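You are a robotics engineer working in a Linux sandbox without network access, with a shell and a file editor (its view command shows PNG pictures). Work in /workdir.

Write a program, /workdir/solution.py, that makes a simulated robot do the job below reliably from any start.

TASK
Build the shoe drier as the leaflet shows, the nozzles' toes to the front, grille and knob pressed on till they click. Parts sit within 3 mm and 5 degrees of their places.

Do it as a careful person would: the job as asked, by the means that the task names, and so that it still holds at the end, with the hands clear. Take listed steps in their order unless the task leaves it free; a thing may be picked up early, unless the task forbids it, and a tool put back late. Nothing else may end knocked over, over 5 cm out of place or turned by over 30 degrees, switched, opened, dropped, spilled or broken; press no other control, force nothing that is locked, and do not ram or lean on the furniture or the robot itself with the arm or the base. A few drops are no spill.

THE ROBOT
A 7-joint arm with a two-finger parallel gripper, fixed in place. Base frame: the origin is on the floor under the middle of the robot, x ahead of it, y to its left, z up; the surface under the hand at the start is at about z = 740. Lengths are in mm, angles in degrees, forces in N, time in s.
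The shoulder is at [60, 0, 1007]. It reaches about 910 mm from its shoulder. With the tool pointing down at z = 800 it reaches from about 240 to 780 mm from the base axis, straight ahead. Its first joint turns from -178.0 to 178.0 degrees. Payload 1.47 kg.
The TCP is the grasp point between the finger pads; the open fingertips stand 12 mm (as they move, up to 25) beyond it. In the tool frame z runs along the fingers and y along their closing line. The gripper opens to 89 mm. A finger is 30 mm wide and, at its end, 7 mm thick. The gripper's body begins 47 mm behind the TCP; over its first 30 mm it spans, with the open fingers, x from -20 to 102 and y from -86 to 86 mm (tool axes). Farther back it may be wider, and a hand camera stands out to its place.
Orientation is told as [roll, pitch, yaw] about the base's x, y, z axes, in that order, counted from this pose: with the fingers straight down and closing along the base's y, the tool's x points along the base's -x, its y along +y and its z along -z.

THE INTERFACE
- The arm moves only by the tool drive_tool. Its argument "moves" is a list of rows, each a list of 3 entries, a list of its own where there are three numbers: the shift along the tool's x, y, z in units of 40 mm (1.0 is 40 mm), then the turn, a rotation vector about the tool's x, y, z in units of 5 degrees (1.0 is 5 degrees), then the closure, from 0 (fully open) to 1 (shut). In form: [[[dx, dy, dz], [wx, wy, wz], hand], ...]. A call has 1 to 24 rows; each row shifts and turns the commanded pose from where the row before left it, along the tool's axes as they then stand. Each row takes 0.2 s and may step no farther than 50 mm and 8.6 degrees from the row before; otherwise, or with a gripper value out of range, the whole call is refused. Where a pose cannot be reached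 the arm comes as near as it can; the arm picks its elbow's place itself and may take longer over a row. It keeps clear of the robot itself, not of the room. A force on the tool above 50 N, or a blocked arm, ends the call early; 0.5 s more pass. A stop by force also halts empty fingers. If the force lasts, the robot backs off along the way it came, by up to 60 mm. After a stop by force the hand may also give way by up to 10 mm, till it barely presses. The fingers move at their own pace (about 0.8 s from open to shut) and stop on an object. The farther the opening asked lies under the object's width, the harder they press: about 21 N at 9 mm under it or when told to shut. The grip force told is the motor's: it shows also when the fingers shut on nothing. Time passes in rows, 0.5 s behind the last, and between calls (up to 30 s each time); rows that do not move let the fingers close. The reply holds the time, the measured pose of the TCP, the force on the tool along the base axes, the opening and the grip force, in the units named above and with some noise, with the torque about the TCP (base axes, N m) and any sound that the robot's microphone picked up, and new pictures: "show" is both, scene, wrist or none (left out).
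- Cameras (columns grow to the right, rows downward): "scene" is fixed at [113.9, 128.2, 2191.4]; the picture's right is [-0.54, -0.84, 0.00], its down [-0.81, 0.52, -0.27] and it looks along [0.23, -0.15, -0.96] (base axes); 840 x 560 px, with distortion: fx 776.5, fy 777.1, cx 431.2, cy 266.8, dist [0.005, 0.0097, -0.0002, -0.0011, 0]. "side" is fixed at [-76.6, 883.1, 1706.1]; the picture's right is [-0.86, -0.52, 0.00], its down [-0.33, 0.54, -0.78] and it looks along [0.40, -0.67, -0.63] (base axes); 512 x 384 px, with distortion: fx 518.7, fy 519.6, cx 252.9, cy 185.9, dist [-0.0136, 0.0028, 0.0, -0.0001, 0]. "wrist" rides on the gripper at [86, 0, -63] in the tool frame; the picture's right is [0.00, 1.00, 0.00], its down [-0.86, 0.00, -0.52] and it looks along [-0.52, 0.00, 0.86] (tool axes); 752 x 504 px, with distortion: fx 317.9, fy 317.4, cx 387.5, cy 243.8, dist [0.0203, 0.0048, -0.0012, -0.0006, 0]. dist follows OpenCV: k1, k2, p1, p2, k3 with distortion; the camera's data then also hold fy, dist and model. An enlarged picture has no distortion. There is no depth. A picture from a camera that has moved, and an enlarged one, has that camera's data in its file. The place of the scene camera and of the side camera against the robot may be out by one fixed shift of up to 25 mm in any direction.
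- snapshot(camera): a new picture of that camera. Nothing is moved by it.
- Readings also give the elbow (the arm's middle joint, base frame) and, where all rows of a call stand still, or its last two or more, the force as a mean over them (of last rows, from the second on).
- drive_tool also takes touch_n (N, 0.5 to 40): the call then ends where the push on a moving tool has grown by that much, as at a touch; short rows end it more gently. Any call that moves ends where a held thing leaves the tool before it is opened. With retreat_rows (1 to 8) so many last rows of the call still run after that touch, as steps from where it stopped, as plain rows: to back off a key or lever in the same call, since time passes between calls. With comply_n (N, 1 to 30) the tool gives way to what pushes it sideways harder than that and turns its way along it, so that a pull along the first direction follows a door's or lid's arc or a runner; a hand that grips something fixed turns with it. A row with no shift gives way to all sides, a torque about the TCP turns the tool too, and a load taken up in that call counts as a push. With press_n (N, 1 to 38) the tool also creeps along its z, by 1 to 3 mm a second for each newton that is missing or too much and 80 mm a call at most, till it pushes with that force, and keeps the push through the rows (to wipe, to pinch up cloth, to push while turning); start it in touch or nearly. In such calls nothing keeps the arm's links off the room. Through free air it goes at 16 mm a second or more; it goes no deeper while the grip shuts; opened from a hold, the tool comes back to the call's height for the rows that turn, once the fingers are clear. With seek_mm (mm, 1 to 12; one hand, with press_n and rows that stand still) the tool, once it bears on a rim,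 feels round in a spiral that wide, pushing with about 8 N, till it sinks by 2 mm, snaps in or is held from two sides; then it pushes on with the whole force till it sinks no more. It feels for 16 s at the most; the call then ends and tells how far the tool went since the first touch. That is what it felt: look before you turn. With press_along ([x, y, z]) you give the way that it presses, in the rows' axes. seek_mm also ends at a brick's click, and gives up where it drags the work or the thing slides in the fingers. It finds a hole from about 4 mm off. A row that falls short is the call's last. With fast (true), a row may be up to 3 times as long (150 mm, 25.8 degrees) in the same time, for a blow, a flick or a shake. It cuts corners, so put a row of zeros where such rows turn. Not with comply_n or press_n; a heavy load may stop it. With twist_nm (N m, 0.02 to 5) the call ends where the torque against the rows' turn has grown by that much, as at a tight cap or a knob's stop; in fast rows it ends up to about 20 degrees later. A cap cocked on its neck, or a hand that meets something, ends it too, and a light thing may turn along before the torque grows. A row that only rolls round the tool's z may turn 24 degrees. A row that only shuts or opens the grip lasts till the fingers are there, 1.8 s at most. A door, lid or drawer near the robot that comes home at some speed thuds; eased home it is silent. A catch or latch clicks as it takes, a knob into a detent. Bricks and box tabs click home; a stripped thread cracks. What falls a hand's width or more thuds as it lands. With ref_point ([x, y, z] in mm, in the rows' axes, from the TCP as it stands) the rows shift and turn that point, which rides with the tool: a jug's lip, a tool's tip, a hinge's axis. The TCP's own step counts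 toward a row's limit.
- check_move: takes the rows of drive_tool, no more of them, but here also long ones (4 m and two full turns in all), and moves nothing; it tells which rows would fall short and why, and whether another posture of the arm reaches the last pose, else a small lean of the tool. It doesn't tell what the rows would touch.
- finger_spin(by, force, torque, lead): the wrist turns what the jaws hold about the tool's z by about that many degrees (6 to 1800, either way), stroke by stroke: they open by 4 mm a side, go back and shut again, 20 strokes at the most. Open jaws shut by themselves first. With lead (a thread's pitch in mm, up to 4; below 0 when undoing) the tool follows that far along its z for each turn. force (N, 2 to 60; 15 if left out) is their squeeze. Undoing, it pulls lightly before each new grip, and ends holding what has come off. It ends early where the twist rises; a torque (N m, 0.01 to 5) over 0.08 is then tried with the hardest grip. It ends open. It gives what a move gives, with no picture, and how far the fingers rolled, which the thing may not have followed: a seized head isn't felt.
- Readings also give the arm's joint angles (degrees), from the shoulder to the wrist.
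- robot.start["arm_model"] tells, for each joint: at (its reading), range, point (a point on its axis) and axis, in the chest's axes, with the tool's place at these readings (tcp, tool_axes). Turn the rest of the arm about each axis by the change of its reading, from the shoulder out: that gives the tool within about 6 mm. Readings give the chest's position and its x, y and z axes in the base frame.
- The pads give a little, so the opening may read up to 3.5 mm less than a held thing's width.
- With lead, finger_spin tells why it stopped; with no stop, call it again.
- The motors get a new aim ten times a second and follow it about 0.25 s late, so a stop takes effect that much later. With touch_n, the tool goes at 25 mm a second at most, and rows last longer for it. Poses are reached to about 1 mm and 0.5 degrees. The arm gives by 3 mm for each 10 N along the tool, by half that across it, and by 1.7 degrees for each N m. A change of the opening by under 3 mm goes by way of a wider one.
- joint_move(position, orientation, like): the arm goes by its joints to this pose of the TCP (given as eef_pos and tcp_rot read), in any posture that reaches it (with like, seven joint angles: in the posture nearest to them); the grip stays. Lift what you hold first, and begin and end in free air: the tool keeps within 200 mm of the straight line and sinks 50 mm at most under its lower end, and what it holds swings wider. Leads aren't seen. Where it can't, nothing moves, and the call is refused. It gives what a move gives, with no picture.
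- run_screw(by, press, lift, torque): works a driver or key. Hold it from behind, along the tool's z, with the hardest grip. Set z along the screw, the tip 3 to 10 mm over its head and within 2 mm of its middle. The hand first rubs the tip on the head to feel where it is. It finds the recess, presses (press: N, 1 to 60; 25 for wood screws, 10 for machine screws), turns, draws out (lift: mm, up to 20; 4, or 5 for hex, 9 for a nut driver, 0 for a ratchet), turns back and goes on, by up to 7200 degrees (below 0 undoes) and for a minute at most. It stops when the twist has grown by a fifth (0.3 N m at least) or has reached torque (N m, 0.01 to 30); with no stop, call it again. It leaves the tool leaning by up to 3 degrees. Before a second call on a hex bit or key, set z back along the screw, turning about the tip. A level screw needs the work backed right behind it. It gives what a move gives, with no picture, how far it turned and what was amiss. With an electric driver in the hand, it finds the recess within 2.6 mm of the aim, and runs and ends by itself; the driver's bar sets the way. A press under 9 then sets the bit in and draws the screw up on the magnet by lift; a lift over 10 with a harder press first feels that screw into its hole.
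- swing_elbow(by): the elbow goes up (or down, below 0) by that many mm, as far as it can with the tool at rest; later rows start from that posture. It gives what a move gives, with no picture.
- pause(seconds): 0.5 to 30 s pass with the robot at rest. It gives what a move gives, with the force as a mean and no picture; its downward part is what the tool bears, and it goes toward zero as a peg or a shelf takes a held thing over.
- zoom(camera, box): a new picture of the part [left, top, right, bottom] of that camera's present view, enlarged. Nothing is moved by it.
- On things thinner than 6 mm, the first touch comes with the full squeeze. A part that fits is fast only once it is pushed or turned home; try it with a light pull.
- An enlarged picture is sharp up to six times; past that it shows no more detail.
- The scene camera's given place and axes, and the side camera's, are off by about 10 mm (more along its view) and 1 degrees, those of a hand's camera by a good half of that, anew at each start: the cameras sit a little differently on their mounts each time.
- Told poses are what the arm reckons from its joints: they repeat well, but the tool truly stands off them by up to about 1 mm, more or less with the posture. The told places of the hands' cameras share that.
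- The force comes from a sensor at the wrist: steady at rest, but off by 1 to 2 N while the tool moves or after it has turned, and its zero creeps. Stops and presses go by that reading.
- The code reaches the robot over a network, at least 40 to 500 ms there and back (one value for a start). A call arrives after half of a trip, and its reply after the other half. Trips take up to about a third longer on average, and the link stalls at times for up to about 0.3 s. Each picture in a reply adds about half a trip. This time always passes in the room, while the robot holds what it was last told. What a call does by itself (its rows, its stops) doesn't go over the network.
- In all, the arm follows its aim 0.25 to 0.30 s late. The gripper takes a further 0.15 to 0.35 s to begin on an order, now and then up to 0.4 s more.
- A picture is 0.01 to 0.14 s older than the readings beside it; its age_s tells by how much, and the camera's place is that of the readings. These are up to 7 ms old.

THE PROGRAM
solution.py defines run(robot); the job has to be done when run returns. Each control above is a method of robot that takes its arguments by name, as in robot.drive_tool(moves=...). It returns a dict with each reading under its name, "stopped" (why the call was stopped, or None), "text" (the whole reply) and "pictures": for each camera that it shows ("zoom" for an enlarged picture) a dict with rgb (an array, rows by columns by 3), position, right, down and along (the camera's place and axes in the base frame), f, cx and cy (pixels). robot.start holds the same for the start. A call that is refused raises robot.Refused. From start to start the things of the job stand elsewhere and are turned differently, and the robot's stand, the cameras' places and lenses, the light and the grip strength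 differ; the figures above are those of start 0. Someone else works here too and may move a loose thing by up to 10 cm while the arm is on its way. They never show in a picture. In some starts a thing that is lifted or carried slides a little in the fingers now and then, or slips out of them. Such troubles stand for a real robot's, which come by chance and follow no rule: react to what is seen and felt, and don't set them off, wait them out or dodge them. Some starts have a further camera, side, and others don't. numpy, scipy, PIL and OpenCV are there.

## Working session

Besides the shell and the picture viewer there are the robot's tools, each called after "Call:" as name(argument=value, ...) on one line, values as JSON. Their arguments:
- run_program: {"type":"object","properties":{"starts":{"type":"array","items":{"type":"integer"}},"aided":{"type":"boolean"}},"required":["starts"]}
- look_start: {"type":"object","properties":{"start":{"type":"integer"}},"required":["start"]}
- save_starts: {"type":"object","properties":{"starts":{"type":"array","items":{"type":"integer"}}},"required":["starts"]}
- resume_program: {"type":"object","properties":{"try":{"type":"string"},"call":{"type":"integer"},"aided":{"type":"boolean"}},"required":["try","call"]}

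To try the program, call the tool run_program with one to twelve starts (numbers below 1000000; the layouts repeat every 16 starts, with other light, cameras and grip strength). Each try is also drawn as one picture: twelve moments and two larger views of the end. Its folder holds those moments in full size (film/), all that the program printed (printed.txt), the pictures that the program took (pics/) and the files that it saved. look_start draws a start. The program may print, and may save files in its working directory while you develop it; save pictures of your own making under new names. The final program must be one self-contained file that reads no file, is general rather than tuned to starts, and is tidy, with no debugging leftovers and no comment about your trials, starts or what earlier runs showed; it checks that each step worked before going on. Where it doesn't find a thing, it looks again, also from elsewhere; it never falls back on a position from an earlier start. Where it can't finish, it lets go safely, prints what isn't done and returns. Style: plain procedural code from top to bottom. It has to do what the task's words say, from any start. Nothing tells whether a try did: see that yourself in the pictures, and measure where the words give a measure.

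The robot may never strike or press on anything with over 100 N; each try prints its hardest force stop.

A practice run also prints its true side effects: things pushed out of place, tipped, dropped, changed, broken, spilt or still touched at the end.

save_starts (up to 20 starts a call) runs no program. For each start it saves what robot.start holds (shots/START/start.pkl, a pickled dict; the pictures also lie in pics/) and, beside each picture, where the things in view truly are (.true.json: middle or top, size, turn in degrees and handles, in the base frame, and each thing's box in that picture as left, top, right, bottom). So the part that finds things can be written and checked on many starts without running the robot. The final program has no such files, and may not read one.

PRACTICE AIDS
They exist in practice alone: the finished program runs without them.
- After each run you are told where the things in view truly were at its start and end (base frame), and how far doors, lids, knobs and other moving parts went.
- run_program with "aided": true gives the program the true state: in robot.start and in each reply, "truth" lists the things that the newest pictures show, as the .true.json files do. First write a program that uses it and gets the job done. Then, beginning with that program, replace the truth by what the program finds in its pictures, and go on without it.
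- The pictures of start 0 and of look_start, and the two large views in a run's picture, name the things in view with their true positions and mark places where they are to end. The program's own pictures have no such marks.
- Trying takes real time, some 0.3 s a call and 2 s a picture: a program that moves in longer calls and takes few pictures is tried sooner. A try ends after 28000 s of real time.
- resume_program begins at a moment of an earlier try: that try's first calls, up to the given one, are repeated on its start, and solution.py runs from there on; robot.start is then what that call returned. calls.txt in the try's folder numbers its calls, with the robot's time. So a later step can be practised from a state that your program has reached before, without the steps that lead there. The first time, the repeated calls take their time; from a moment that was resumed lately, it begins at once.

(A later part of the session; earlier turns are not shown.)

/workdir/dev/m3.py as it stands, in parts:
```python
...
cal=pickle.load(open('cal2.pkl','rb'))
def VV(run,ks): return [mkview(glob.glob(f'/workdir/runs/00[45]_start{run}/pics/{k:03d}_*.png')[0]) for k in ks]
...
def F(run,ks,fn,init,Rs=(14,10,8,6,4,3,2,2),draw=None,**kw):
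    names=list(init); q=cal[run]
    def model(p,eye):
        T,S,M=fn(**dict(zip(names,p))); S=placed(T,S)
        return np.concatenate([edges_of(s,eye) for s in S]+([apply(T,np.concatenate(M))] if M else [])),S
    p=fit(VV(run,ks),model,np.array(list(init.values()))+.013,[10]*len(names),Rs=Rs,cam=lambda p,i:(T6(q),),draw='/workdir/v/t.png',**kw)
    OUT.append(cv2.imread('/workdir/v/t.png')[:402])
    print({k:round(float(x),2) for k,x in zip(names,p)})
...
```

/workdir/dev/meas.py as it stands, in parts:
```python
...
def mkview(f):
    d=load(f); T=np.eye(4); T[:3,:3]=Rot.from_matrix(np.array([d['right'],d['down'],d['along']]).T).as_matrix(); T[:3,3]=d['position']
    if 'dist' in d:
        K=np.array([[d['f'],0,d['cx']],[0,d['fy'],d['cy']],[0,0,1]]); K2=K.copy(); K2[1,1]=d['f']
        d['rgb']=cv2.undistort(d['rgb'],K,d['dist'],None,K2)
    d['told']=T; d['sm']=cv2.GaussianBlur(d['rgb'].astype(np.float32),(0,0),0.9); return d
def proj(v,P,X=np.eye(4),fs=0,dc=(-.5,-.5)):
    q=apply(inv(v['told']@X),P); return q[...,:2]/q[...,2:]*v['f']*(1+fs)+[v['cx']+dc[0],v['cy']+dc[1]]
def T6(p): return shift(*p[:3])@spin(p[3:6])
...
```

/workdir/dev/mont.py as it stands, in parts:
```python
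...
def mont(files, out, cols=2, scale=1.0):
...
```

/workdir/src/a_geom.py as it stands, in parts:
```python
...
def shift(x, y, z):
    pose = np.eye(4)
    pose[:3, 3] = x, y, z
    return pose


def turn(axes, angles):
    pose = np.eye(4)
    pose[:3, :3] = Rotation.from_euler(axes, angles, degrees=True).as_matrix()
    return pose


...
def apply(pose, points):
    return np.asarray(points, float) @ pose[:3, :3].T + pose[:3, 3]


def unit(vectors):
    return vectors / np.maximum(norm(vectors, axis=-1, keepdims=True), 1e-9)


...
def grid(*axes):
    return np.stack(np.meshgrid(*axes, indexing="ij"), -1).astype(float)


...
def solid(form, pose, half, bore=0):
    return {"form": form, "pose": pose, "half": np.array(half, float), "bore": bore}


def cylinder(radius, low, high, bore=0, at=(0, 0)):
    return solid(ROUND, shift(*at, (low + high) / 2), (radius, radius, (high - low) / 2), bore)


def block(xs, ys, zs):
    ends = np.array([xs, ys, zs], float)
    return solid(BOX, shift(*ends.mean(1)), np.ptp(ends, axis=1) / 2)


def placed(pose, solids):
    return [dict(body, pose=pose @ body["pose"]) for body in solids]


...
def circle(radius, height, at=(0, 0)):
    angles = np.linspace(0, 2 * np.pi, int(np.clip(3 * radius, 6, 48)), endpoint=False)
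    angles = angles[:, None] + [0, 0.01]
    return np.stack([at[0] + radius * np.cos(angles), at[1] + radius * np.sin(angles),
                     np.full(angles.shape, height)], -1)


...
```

View /workdir/v/a.png

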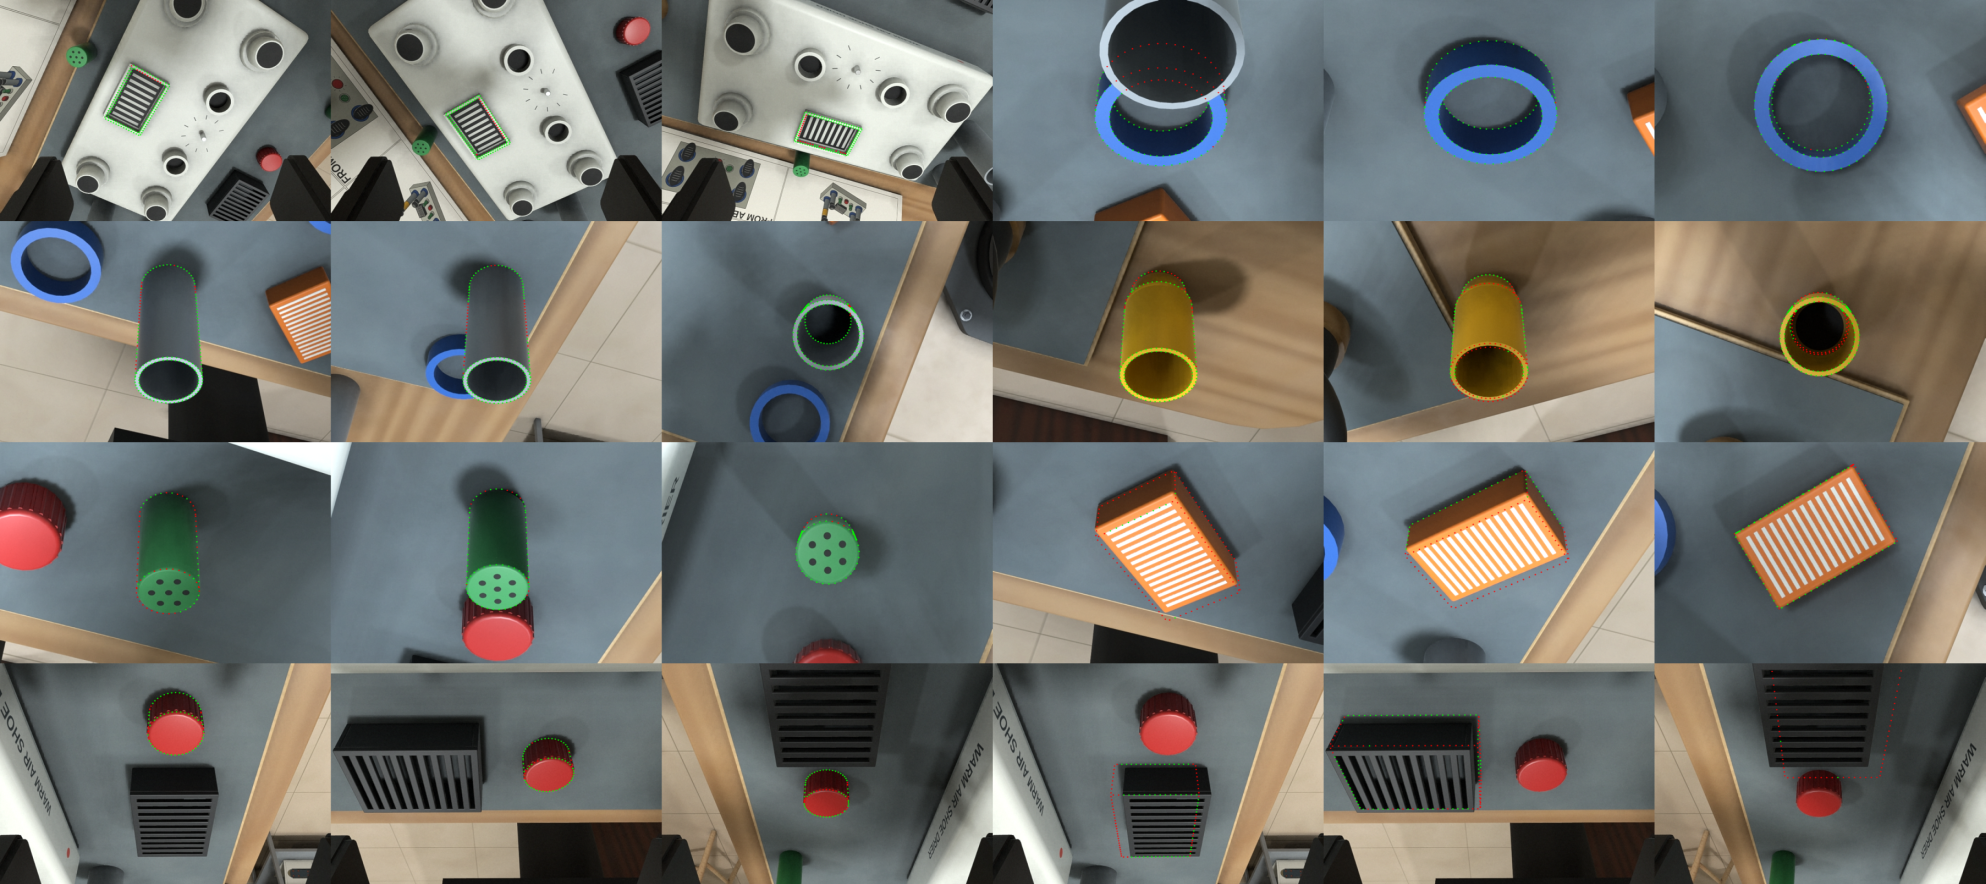

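```bash
cd /workdir/dev; cat > m4.py <<'EOF'
from m3 import *
def ortho(v,X,T,hx,hy,res=.15):
    P=grid(np.arange(-hx,hx,res),np.arange(-hy,hy,res),[0])[:,:,0]
    uv=proj(v,apply(T,P),X).astype(np.float32)
    return cv2.remap(v['sm'],uv[...,0],uv[...,1],cv2.INTER_CUBIC)
def sweep(run,ks,T,hx,hy,zs):
    V=VV(run,ks); X=T6(cal[run]); sc=[]
    for z in zs:
        I=[ortho(v,X,T@shift(0,0,z),hx,hy,.3).mean(-1) for v in V]; I=[i-cv2.GaussianBlur(i,(0,0),8) for i in I]; I=np.array([i.ravel()/norm(i) for i in I])
        sc.append(norm(I.mean(0)))
    z=zs[int(np.argmax(sc))]; print('z',z,max(sc))
    return z
def show(run,ks,T,hx,hy,gain=1):
    im=np.mean([ortho(v,T6(cal[run]),T,hx,hy) for v in VV(run,ks)],0)
    for ax,h in ((0,hx),(1,hy)):
        n=im.shape[1-ax]; pr=np.take(im,range(n//2-50,n//2+50),1-ax).mean(1-ax); g=norm(np.gradient(pr,axis=0),axis=1)
        k=[i for i in range(1,len(g)-1) if g[i]>=g[i-1] and g[i]>g[i+1] and g[i]>.15*g.max()]
        print('xy'[ax],np.array(k)*.15-h)
    return np.clip(im[:,:,::-1]*gain,0,255).astype(np.uint8)
if __name__=='__main__':
  ims=[]
  T=shift(432.5,145,750)@turn('z',140.2); z=sweep('16',(38,40,43),T,17,28,np.arange(12,30,.2)); ims.append(show('16',(38,40,43),T@shift(0,0,z),30,42))
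  T=shift(488,175.5,750); z=sweep('18',(61,64,66,59),T,24,34,np.arange(15,35,.2)); ims.append(show('18',(61,64),T@shift(0,0,z),32,45,2))
  q=cal['18']; B=shift(*q[6:9])@turn('z',q[9]); ks=(8,11,13,4,6,16,18,21,23,26)
  z=sweep('18',ks,B@shift(41,0,0),15,25,np.arange(-35,-10,.2))
  for z in (z,-20,-18,-16): ims.append(show('18',ks,B@shift(41,0,z),30,42))
  mont(ims,'/workdir/v/a.png',3,.8)
EOF
python3 m4.py
```

```text
z 18.799999999999976 0.9920358
x [-24.6  -19.65 -15.6   16.65  20.1 ]
y [-31.05 -27.45 -25.65 -23.55 -21.6  -19.5  -17.7  -15.45 -13.65 -11.55  -9.6   -7.5   -5.7   -3.45  -1.65   0.45   2.4    4.5    6.3    8.55  10.35  12.45
  14.4   16.5   18.3   20.55  22.35  24.45  26.4   29.7   30.45]
z 23.59999999999997 0.88905036
x [-28.7  -25.25 -24.95  22.    25.45  26.35]
y [-35.85 -32.85 -29.4  -25.8  -22.05 -18.45 -14.7  -11.25  -7.65  -3.9   -0.3    2.25   3.45   7.05  10.65  14.25  15.3   17.85  21.6   22.65  25.2   28.95
  32.55  36.3   39.75  43.5   44.55]
z -25.79999999999987 0.99308074
x [-20.4  -19.95 -17.85 -15.    17.1   19.8   21.6   22.8   25.35  26.7 ]
y [-29.85 -25.8  -22.65 -18.75 -15.3  -11.55  -8.25  -4.35  -1.05   3.     6.15  10.05  13.5   17.25  20.55  24.45  27.75  29.85  31.5   32.85  34.95]
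x [-22.65 -19.8  -15.3  -14.85 -14.4   16.35  16.65  18.75  22.05  24.45  27.6 ]
y [-34.5  -31.95 -29.4  -25.5  -22.5  -18.6  -15.3  -11.7  -11.4   -8.4   -4.5   -1.2    2.7    5.7    9.6   13.05  16.8   19.95  23.7   26.7   28.35  32.1
  34.5 ]
x [-22.8  -20.1  -14.25  15.45  18.    18.3   18.75  19.5   21.3   24.3   27.45  27.9 ]
y [-34.5  -31.8  -29.4  -28.05 -25.5  -22.35 -22.05 -21.   -18.6  -17.4  -15.15 -13.95 -12.6  -11.7  -11.4  -10.5   -8.4   -7.05  -5.7   -4.5   -1.2    0.15
   1.35   2.4    5.7    6.9    8.25   9.45  12.9   14.1   15.3   16.35  19.65  21.    22.2   23.55  25.8   27.    31.65  34.5 ]
x [-28.65 -23.25 -22.05 -21.6  -20.1  -18.9  -18.6  -17.55 -15.6  -13.8    9.45  12.    13.65  14.7   15.    16.05  18.15  18.45  19.65  21.3   23.85  26.25
  27.3   27.75  28.05  28.5 ]
y [-37.2  -34.35 -34.05 -31.95 -29.55 -29.25 -27.9  -26.1  -25.2  -24.9  -22.5  -21.45 -21.15 -19.35 -14.4  -12.45 -12.15 -11.25  -7.65  -5.4   -4.5   -1.65
  -0.45   1.8    2.7    5.1    6.3    8.55   9.45  13.5   15.45  16.65  22.5   23.4   25.05  26.7   27.15  28.5   29.4   31.5   33.9   34.95]
```

View /workdir/v/a.png

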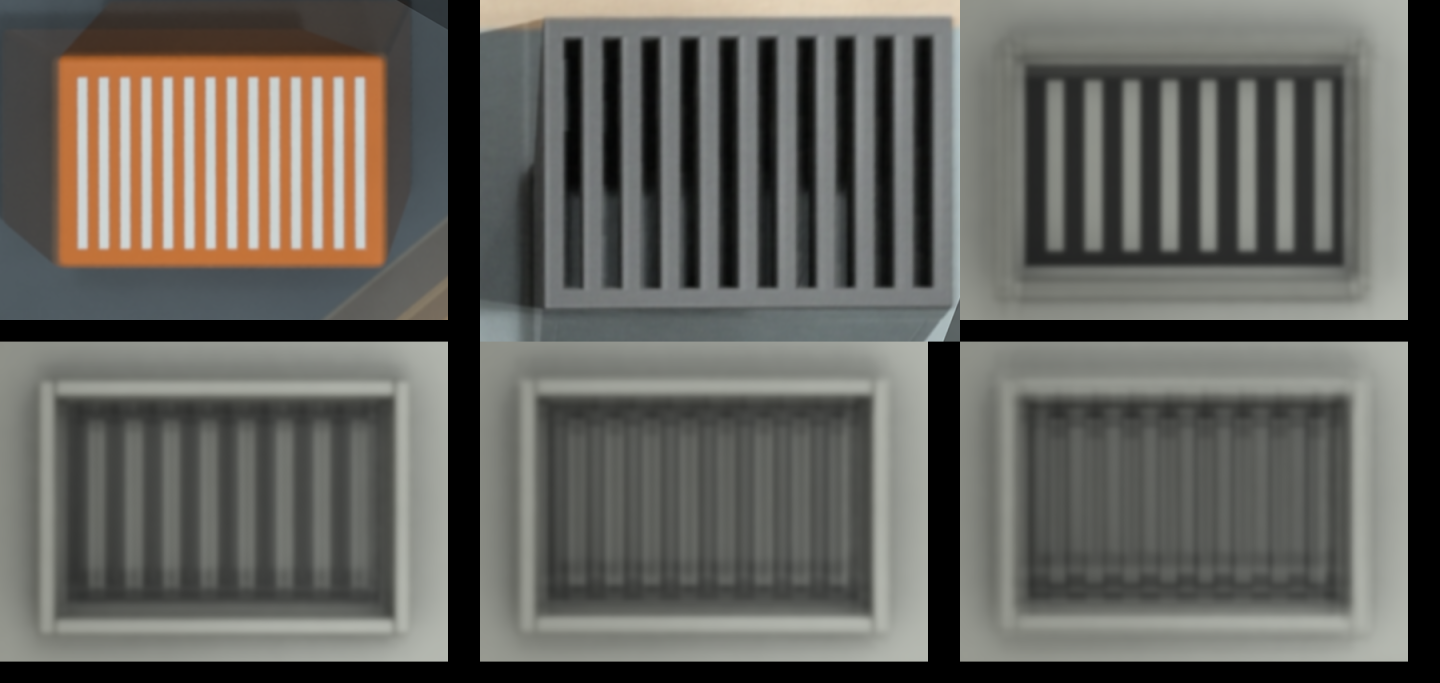

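```bash
cd /workdir/dev; cat > m5.py <<'EOF'
from m3 import *
def tri(run,obs):
    A=[];b=[]
    for k,u,v_ in obs:
        v=VV(run,(k,))[0]; C=v['told']@T6(cal[run]); d=unit(C[:3,:3]@[(u-v['cx'])/v['f'],(v_-v['cy'])/v['f'],1]); M=np.eye(3)-np.outer(d,d); A.append(M); b.append(M@C[:3,3])
    return np.linalg.lstsq(np.concatenate(A),np.concatenate(b),rcond=None)[0]
def px(col,row,x,y): return ((x-col*526.4)/.7,(y-row*352.1)/.7)
print('rib mid',tri('18',[(43,*px(2,1,1408,522)),(47,*px(2,2,1255,785)),(56,*px(2,3,1269,1130))]))
print('holder',tri('18',[(36,*px(0,0,75,95)),(41,*px(0,1,215,657)),(54,*px(0,3,463,1272)),(55,*px(1,3,687,1175))]))
print('holder',tri('18',[(45,*px(0,2,97,905)),(54,*px(0,3,89,1273))]))
def nozzle(rs,hs,rn,ex,ez,a,b,c,t):
    return [cylinder(rs,0,hs),cylinder(rn,hs,46),solid(EGG,shift(ex,0,ez)@turn('y',-t),(a,b,c))]
def fn(x1,y1,z1,x2,y2,z2,r2,p2,w2,x3,y3,z3,w3,**k):
    S=nozzle(**k)
    return np.eye(4),placed(shift(x1,y1,z1)@turn('z',180),S)+placed(shift(x2,y2,z2)@turn('xyz',(r2,p2,w2))@shift(0,0,-33.5),S)+placed(shift(x3,y3,z3)@turn('z',w3),S),[]
F('18',(54,41,38,46,43,36,37,42,45,47,50,51,52,55,56),fn,dict(x1=615,y1=-235,z1=751,x2=572,y2=-143,z2=769,r2=-92,p2=0,w2=153+0,x3=479,y3=-113,z3=750,w3=62,rs=15.2,hs=16,rn=18,ex=14,ez=52,a=34,b=19,c=11,t=15),Rs=(2,))
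cv2.imwrite('/workdir/v/a.png',cv2.imread('/workdir/v/t.png'))
EOF
python3 m5.py
```

```text
rib mid [ 615.22 -234.69  811.05]
holder [ 511.43 -124.48  763.73]
holder [ 627.29 -124.62  764.53]
n 2175 found 0.17 med res 0.828
{'x1': 615.03, 'y1': -235.07, 'z1': 750.92, 'x2': 572.1, 'y2': -142.93, 'z2': 769.22, 'r2': -92.29, 'p2': 0.94, 'w2': 153.15, 'x3': 478.96, 'y3': -113.06, 'z3': 750.32, 'w3': 61.72, 'rs': 15.12, 'hs': 16.07, 'rn': 18.07, 'ex': 14.36, 'ez': 52.3, 'a': 33.88, 'b': 18.94, 'c': 10.79, 't': 14.82}
```

View /workdir/v/a.png

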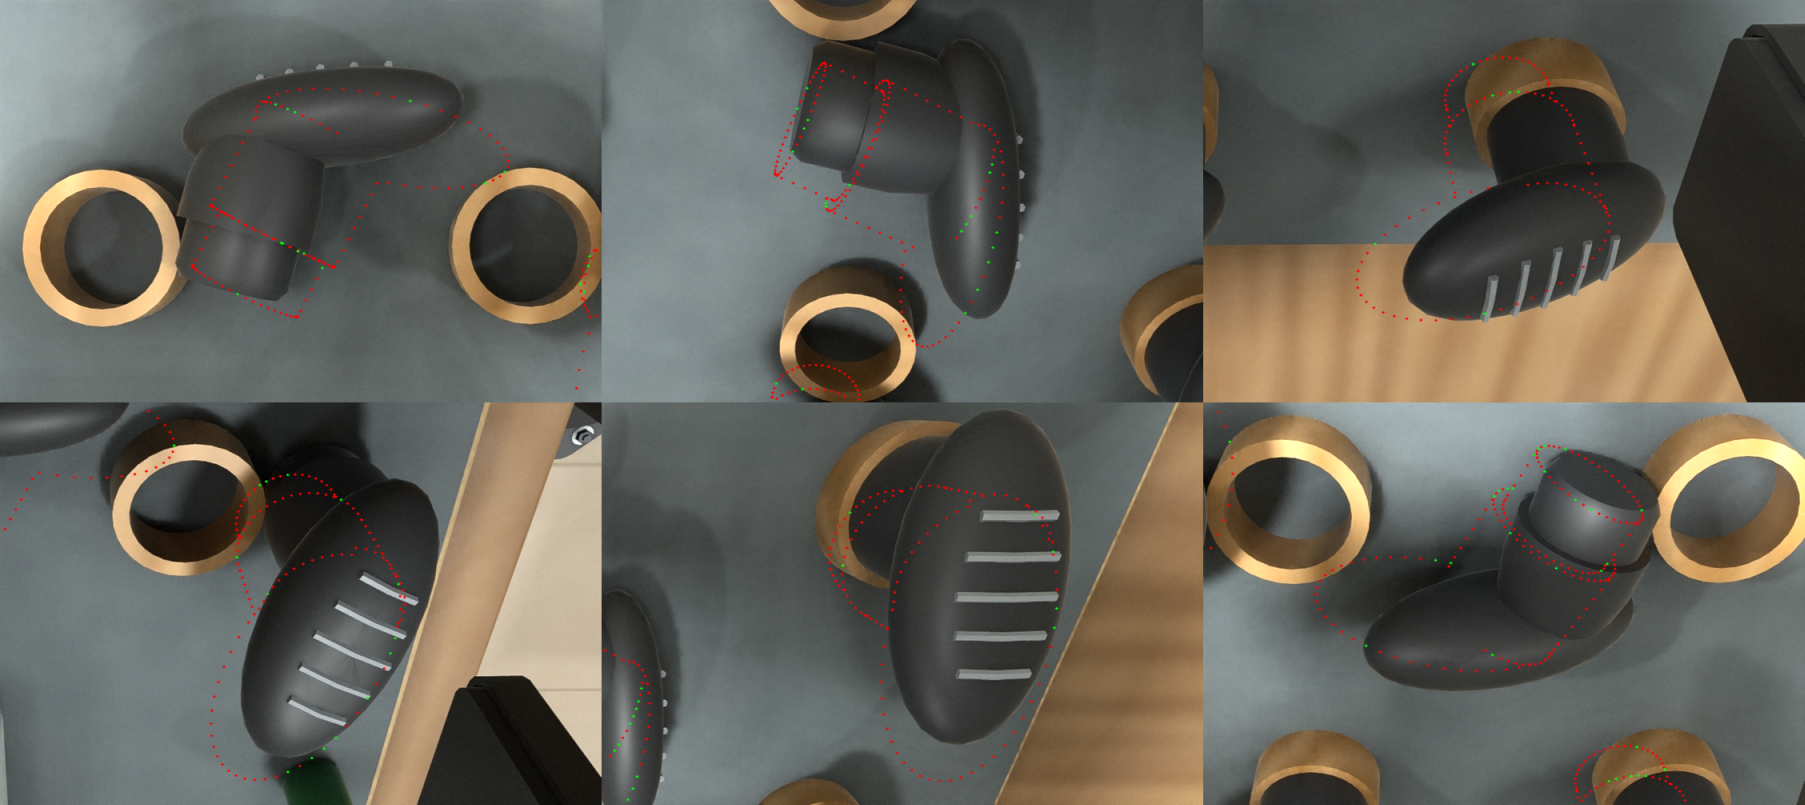

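```bash
cd /workdir/dev; python3 - <<'EOF'
s=open('m5.py').read()
s=s.replace("shift(0,0,-33.5)","shift(-12,0,-33.5)").replace("x1=615","x1=627").replace("x3=479,y3=-113","x3=484.6,y3=-102.4").replace("w3=62","w3=242").replace("ex=14,ez=52,a=34,b=19,c=11,t=15),Rs=(2,)","ex=12,ez=47,a=35,b=19,c=11,t=18),Rs=(30,25,20,15,12,10,8,6,4,3,3,2)").replace("hs=16","hs=15")
s+='''
F('18',(54,41,46,36,45,55),lambda x,y,z,r,b,h,x2,y2:(np.eye(4),[cylinder(r,z,z+h,b,(x,y)),cylinder(r,z,z+h,b,(x2,y2))],[]),dict(x=511.4,y=-124.5,z=750,r=20,b=16,h=14,x2=627,y2=-124.6))
'''
open('m5.py','w').write(s)
EOF
python3 m5.py
cat > m6.py <<'EOF'
from m3 import *
q=cal['16']; B=shift(q[6],q[7],750)@turn('z',q[9])
lean=55
S=[block((-225,110),(-410,400),(-10,0)),block((-255,520),(-600,480),(-40,-10)),block((-255,100),(-600,580),(-40,-10)),block((110,510),(490,1400),(-700,900)),
   solid(BOX,shift(135,0,-10)@turn('y',-lean)@shift(160,0,0),(160,210,1))]
ims=[]
for v in VV('16',(71,72,74,75,76,0)) [:5]+[mkview('/workdir/runs/005_start16/pics/000_wrist.png')]:
    im=cv2.resize(v['rgb'][:,:,::-1],None,fx=1,fy=1)
    for s,c in zip(placed(B,S),((0,255,0),(255,0,0),(255,255,0),(0,0,255),(255,0,255))):
        cs=np.array(list(itertools.product((-1,1),repeat=3)))
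        for a,b in itertools.combinations(cs,2):
            if (a!=b).sum()!=1: continue
            P=apply(s['pose'],(a+np.linspace(0,1,90)[:,None]*(b-a))*s['half']); P=P[apply(inv(v['told']),P)[:,2]>20]
            for x in proj(v,P,T6(q)):
                if abs(x).max()<2000: cv2.circle(im,(int(x[0]),int(x[1])),1,c,-1)
    ims.append(im)
mont(ims,'/workdir/v/b.png',2)
EOF
python3 m6.py
```

```text
rib mid [ 615.22 -234.69  811.05]
holder [ 511.43 -124.48  763.73]
holder [ 627.29 -124.62  764.53]
n 2175 found 0.58 med res 0.548
{'x1': 626.83, 'y1': -234.36, 'z1': 750.68, 'x2': 571.82, 'y2': -142.98, 'z2': 769.03, 'r2': -91.87, 'p2': -10.3, 'w2': 165.14, 'x3': 484.37, 'y3': -103.34, 'z3': 750.02, 'w3': 240.64, 'rs': 15.21, 'hs': 15.02, 'rn': 17.99, 'ex': 12.05, 'ez': 49.08, 'a': 37.96, 'b': 18.92, 'c': 13.38, 't': 21.16}
n 1379 found 0.97 med res 0.309
{'x': 511.64, 'y': -124.51, 'z': 749.93, 'r': 21.0, 'b': 16.35, 'h': 15.86, 'x2': 626.6, 'y2': -124.25}
```

View /workdir/v/a.png

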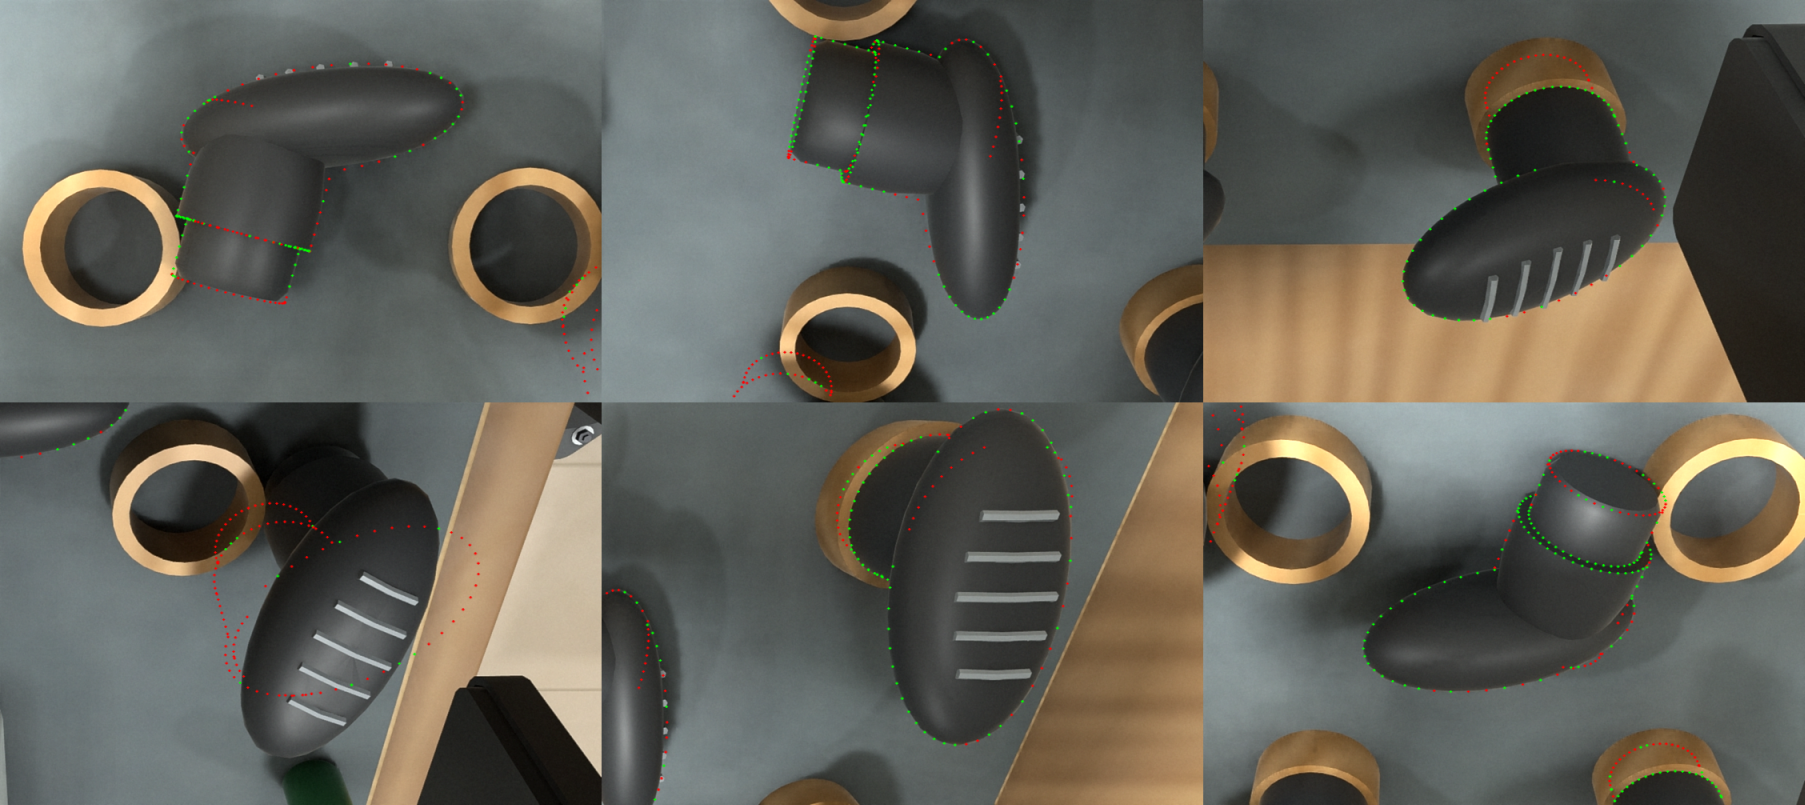

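View /workdir/v/b.png

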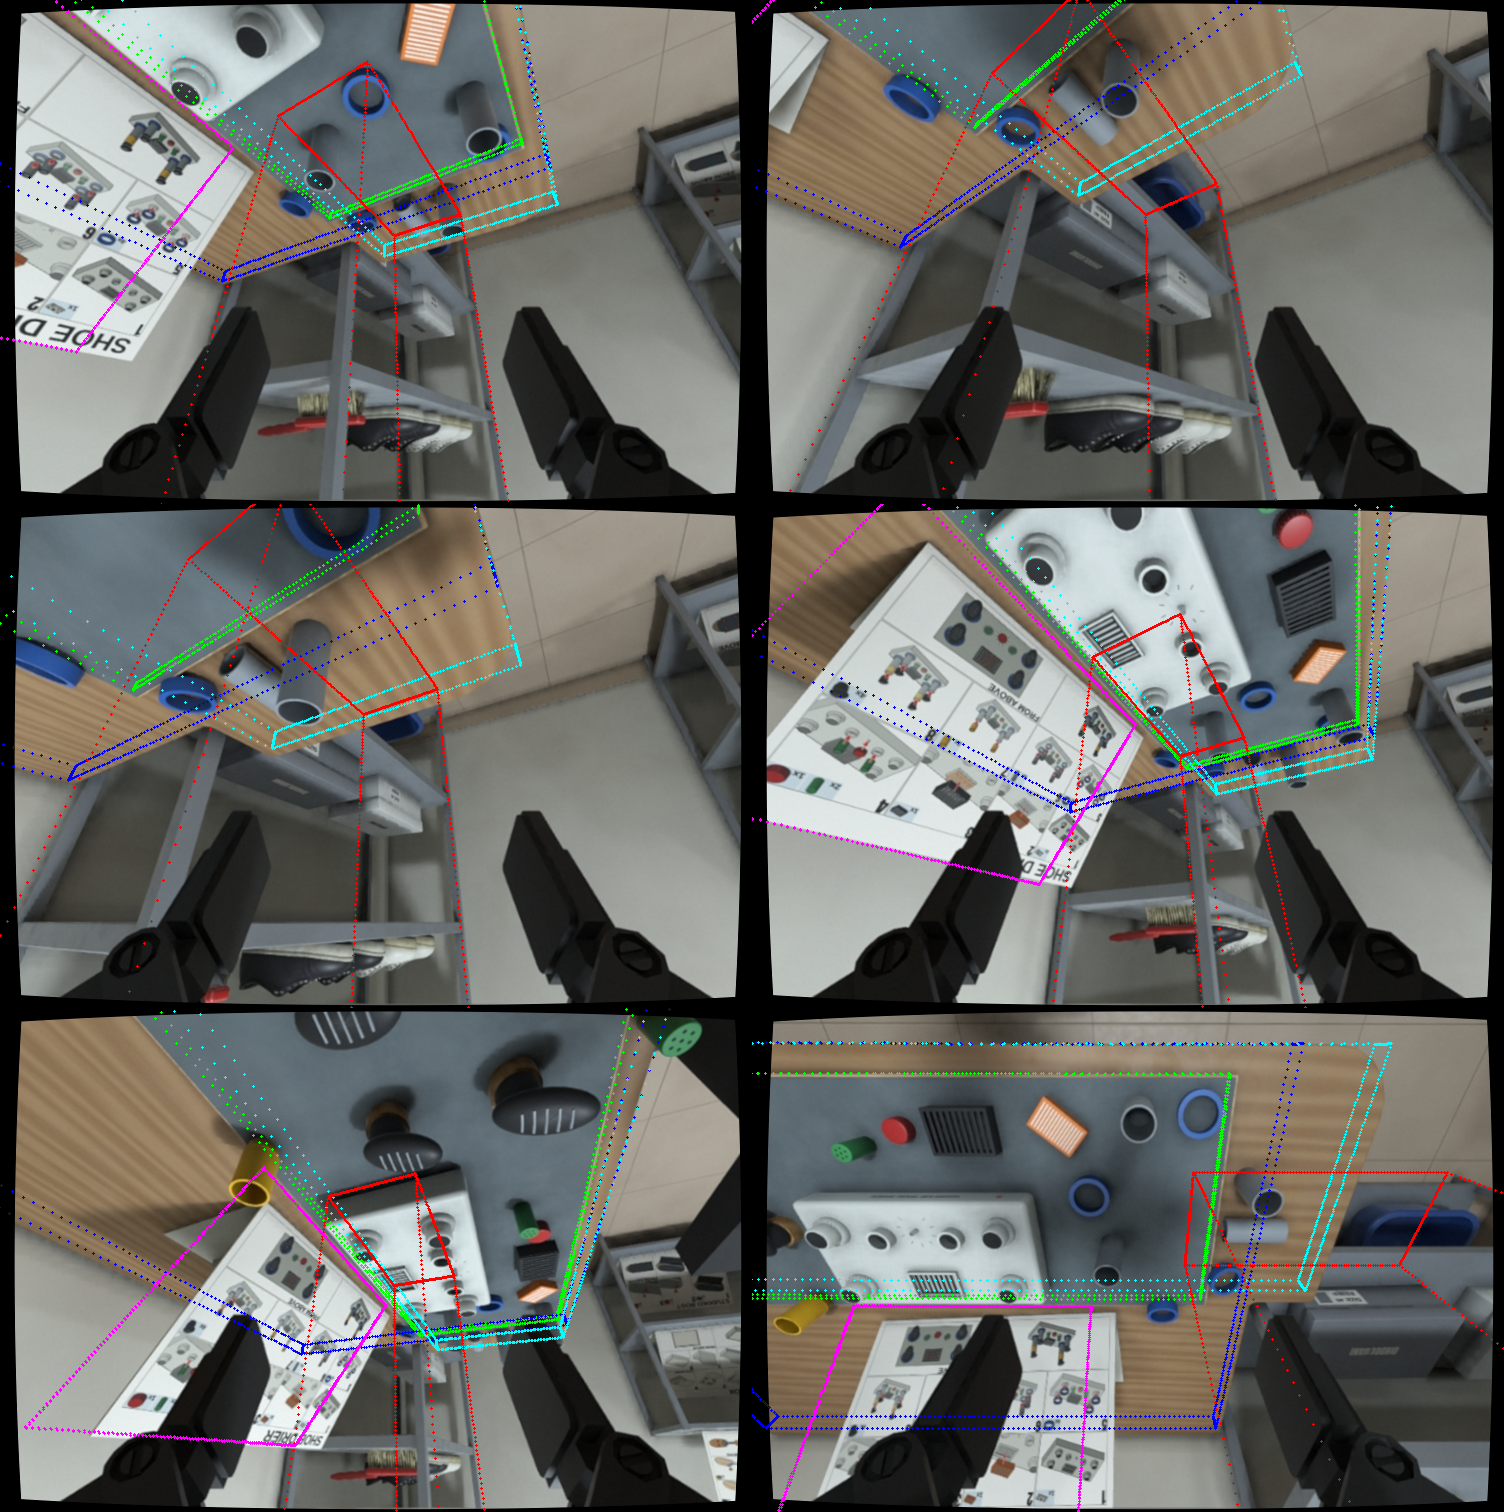

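```bash
cd /workdir/dev; cat > m7.py <<'EOF'
from m4 import *
q=cal['16']; B=shift(q[6],q[7],750)@turn('z',0)
O={71:(0,0),72:(752,0),74:(0,504),75:(752,504),76:(0,1008)}
def ray(k,u,v_):
    v=VV('16',(k,))[0]; C=inv(B)@v['told']@T6(q); return C[:3,3],unit(C[:3,:3]@[(u-O[k][0]-v['cx'])/v['f'],(v_-O[k][1]-v['cy'])/v['f'],1])
def tri(*obs):
    A=[];b=[]
    for o in obs:
        c,d=ray(*o); M=np.eye(3)-np.outer(d,d); A.append(M); b.append(M@c)
    return np.linalg.lstsq(np.concatenate(A),np.concatenate(b),rcond=None)[0]
def pl(z,*o): c,d=ray(*o); return c+d*(z-c[2])/d[2]
print('BL',tri((71,252,172),(75,1143,742),(76,390,1318),(72,828,36)))
print('TL',tri((71,130,360),(75,1058,887),(76,323,1447)))
print('BR',tri((75,932,541),(76,265,1205)))
print('notch',pl(-10,72,1027,168),pl(-10,74,208,726),'wing',pl(-10,72,1087,203),pl(-10,74,290,756),'far',pl(-10,72,905,251))
print('mat',pl(0,72,978,133),pl(0,74,139,697),pl(0,74,428,526), 'front',pl(-10,74,480,520),pl(-10,71,521,20))
print('post',tri((71,345,368),(72,975,325),(74,155,935)))
for o in ((72,1020,185),(72,1038,185),(74,203,740),(74,223,740),(71,342,260),(71,358,260),(71,322,490),(71,345,490)):
    c,d=ray(*o); print(o,[ (c+d*(x-c[0])/d[0])[:2] for x in (115,130,150)])
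def fn(x1,y1,z1,w1,x2,y2,z2,r2,p2,w2,x3,y3,z3,w3,rs,hs,rn,ex,ez,a,b,c,t):
    S=[cylinder(rs,2,hs),cylinder(rn,hs,39),solid(EGG,shift(ex,0,ez)@turn('y',-t),(a,b,c))]
    return np.eye(4),placed(shift(x1,y1,z1)@turn('z',w1),S)+placed(shift(x2,y2,z2)@turn('xyz',(r2,p2,w2))@shift(-12,0,-33.5),S)+placed(shift(x3,y3,z3)@turn('z',w3),S),[]
F('18',(54,41,38,46,43,36,37,42,45,47,50,51,52,55,56),fn,{'x1': 626.83, 'y1': -234.36, 'z1': 750.68,'w1':180, 'x2': 571.82, 'y2': -142.98, 'z2': 769.03, 'r2': -91.87, 'p2': -10.3, 'w2': 165.14, 'x3': 475, 'y3': -124, 'z3': 750.02, 'w3': 65, 'rs': 15.21, 'hs': 15.02, 'rn': 17.99, 'ex': 12.05, 'ez': 49.08, 'a': 37.96, 'b': 18.92, 'c': 13.38, 't': 21.16})
a=cv2.imread('/workdir/v/t.png')
H=shift(626.8,-234.4,750.7)@turn('z',180)@shift(12,0,49)@turn('y',-21)
ims=[]
for k in (43,47,56,52):
    v=VV('18',(k,))[0]
    P=grid(np.arange(-30,30,.15),np.arange(-16,16,.15),[0])[:,:,0]; P[...,2]=13*np.sqrt(np.maximum(1-(P[...,0]/38)**2-(P[...,1]/19)**2,0))+.8
    uv=proj(v,apply(H,P),T6(cal['18'])).astype(np.float32); im=cv2.remap(v['sm'],uv[...,0],uv[...,1],cv2.INTER_CUBIC); ims.append(im.astype(np.uint8))
    g=im.mean(-1); m=g>cv2.medianBlur(g.astype(np.uint8),61)*1.3; l,n=ndimage.label(m)
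    print([np.round([(s[0].start+s[0].stop-1)/2*.15-30,(s[0].stop-s[0].start)*.15,s[1].start*.15-16,s[1].stop*.15-16],1).tolist() for s in ndimage.find_objects(l) if s[1].stop-s[1].start>60])
mont([a[402:],np.hstack(ims)],'/workdir/v/a.png',1,.7)
EOF
python3 m7.py
```

```text
BL [140.57 249.95  -0.32]
TL [296.95 252.15 252.65]
BR [ 154.99 -170.51    4.63]
notch [121.6  487.91 -10.  ] [124.86 491.05 -10.  ] wing [102.42 600.12 -10.  ] [ 95.25 608.94 -10.  ] far [529.26 489.58 -10.  ]
mat [115.1  405.92   0.  ] [118.33 408.23   0.  ] [-225.84  409.07    0.  ] front [-254.67  427.5   -10.  ] [-252.48  247.76  -10.  ]
post [131.82 497.25 233.08]
(72, 1020, 185) [array([115.  , 481.31]), array([130.  , 489.07]), array([150.  , 499.41])]
(72, 1038, 185) [array([115.  , 508.67]), array([130.  , 517.67]), array([150.  , 529.66])]
(74, 203, 740) [array([115.  , 485.57]), array([130.  , 492.92]), array([150.  , 502.71])]
(74, 223, 740) [array([115.  , 510.19]), array([130.  , 518.52]), array([150.  , 529.63])]
(71, 342, 260) [array([115.  , 447.85]), array([130.  , 466.23]), array([150.  , 490.72])]
(71, 358, 260) [array([115.  , 497.34]), array([130.  , 518.03]), array([150.  , 545.61])]
(71, 322, 490) [array([115. , 447.8]), array([130.  , 466.17]), array([150.  , 490.67])]
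(71, 345, 490) [array([115.  , 496.42]), array([130.  , 517.07]), array([150.  , 544.59])]
n 1976 found 0.78 med res 0.509
{'x1': 626.8, 'y1': -234.22, 'z1': 750.16, 'w1': 180.39, 'x2': 571.97, 'y2': -142.42, 'z2': 769.16, 'r2': -92.18, 'p2': -10.38, 'w2': 165.2, 'x3': 472.72, 'y3': -123.63, 'z3': 749.3, 'w3': 62.5, 'rs': 15.06, 'hs': 15.63, 'rn': 17.92, 'ex': 12.0, 'ez': 49.54, 'a': 37.97, 'b': 18.91, 'c': 13.59, 't': 21.25}
[[-12.7, 3.0, -8.6, 8.8], [-4.2, 2.8, -10.8, 10.2], [4.1, 2.7, -11.6, 11.3], [12.4, 2.6, -10.6, 10.2], [20.8, 2.7, -8.5, 8.9]]
[[-11.9, 5.0, -8.5, 8.3], [-3.2, 4.2, -10.3, 10.2], [5.3, 3.9, -11.4, 11.3], [13.5, 3.2, -10.3, 10.2], [21.4, 3.2, -8.4, 8.3]]
[[-11.9, 4.6, -8.8, 8.9], [-3.0, 4.6, -10.8, 10.4], [5.4, 4.4, -11.6, 11.6], [13.6, 3.8, -10.6, 10.6], [21.6, 3.4, -8.4, 9.0]]
[[-1.7, 6.8, -10.3, 8.3], [6.4, 7.2, -11.6, 10.8], [14.3, 5.4, -10.4, 10.2], [21.8, 5.0, -8.5, 8.8]]
```

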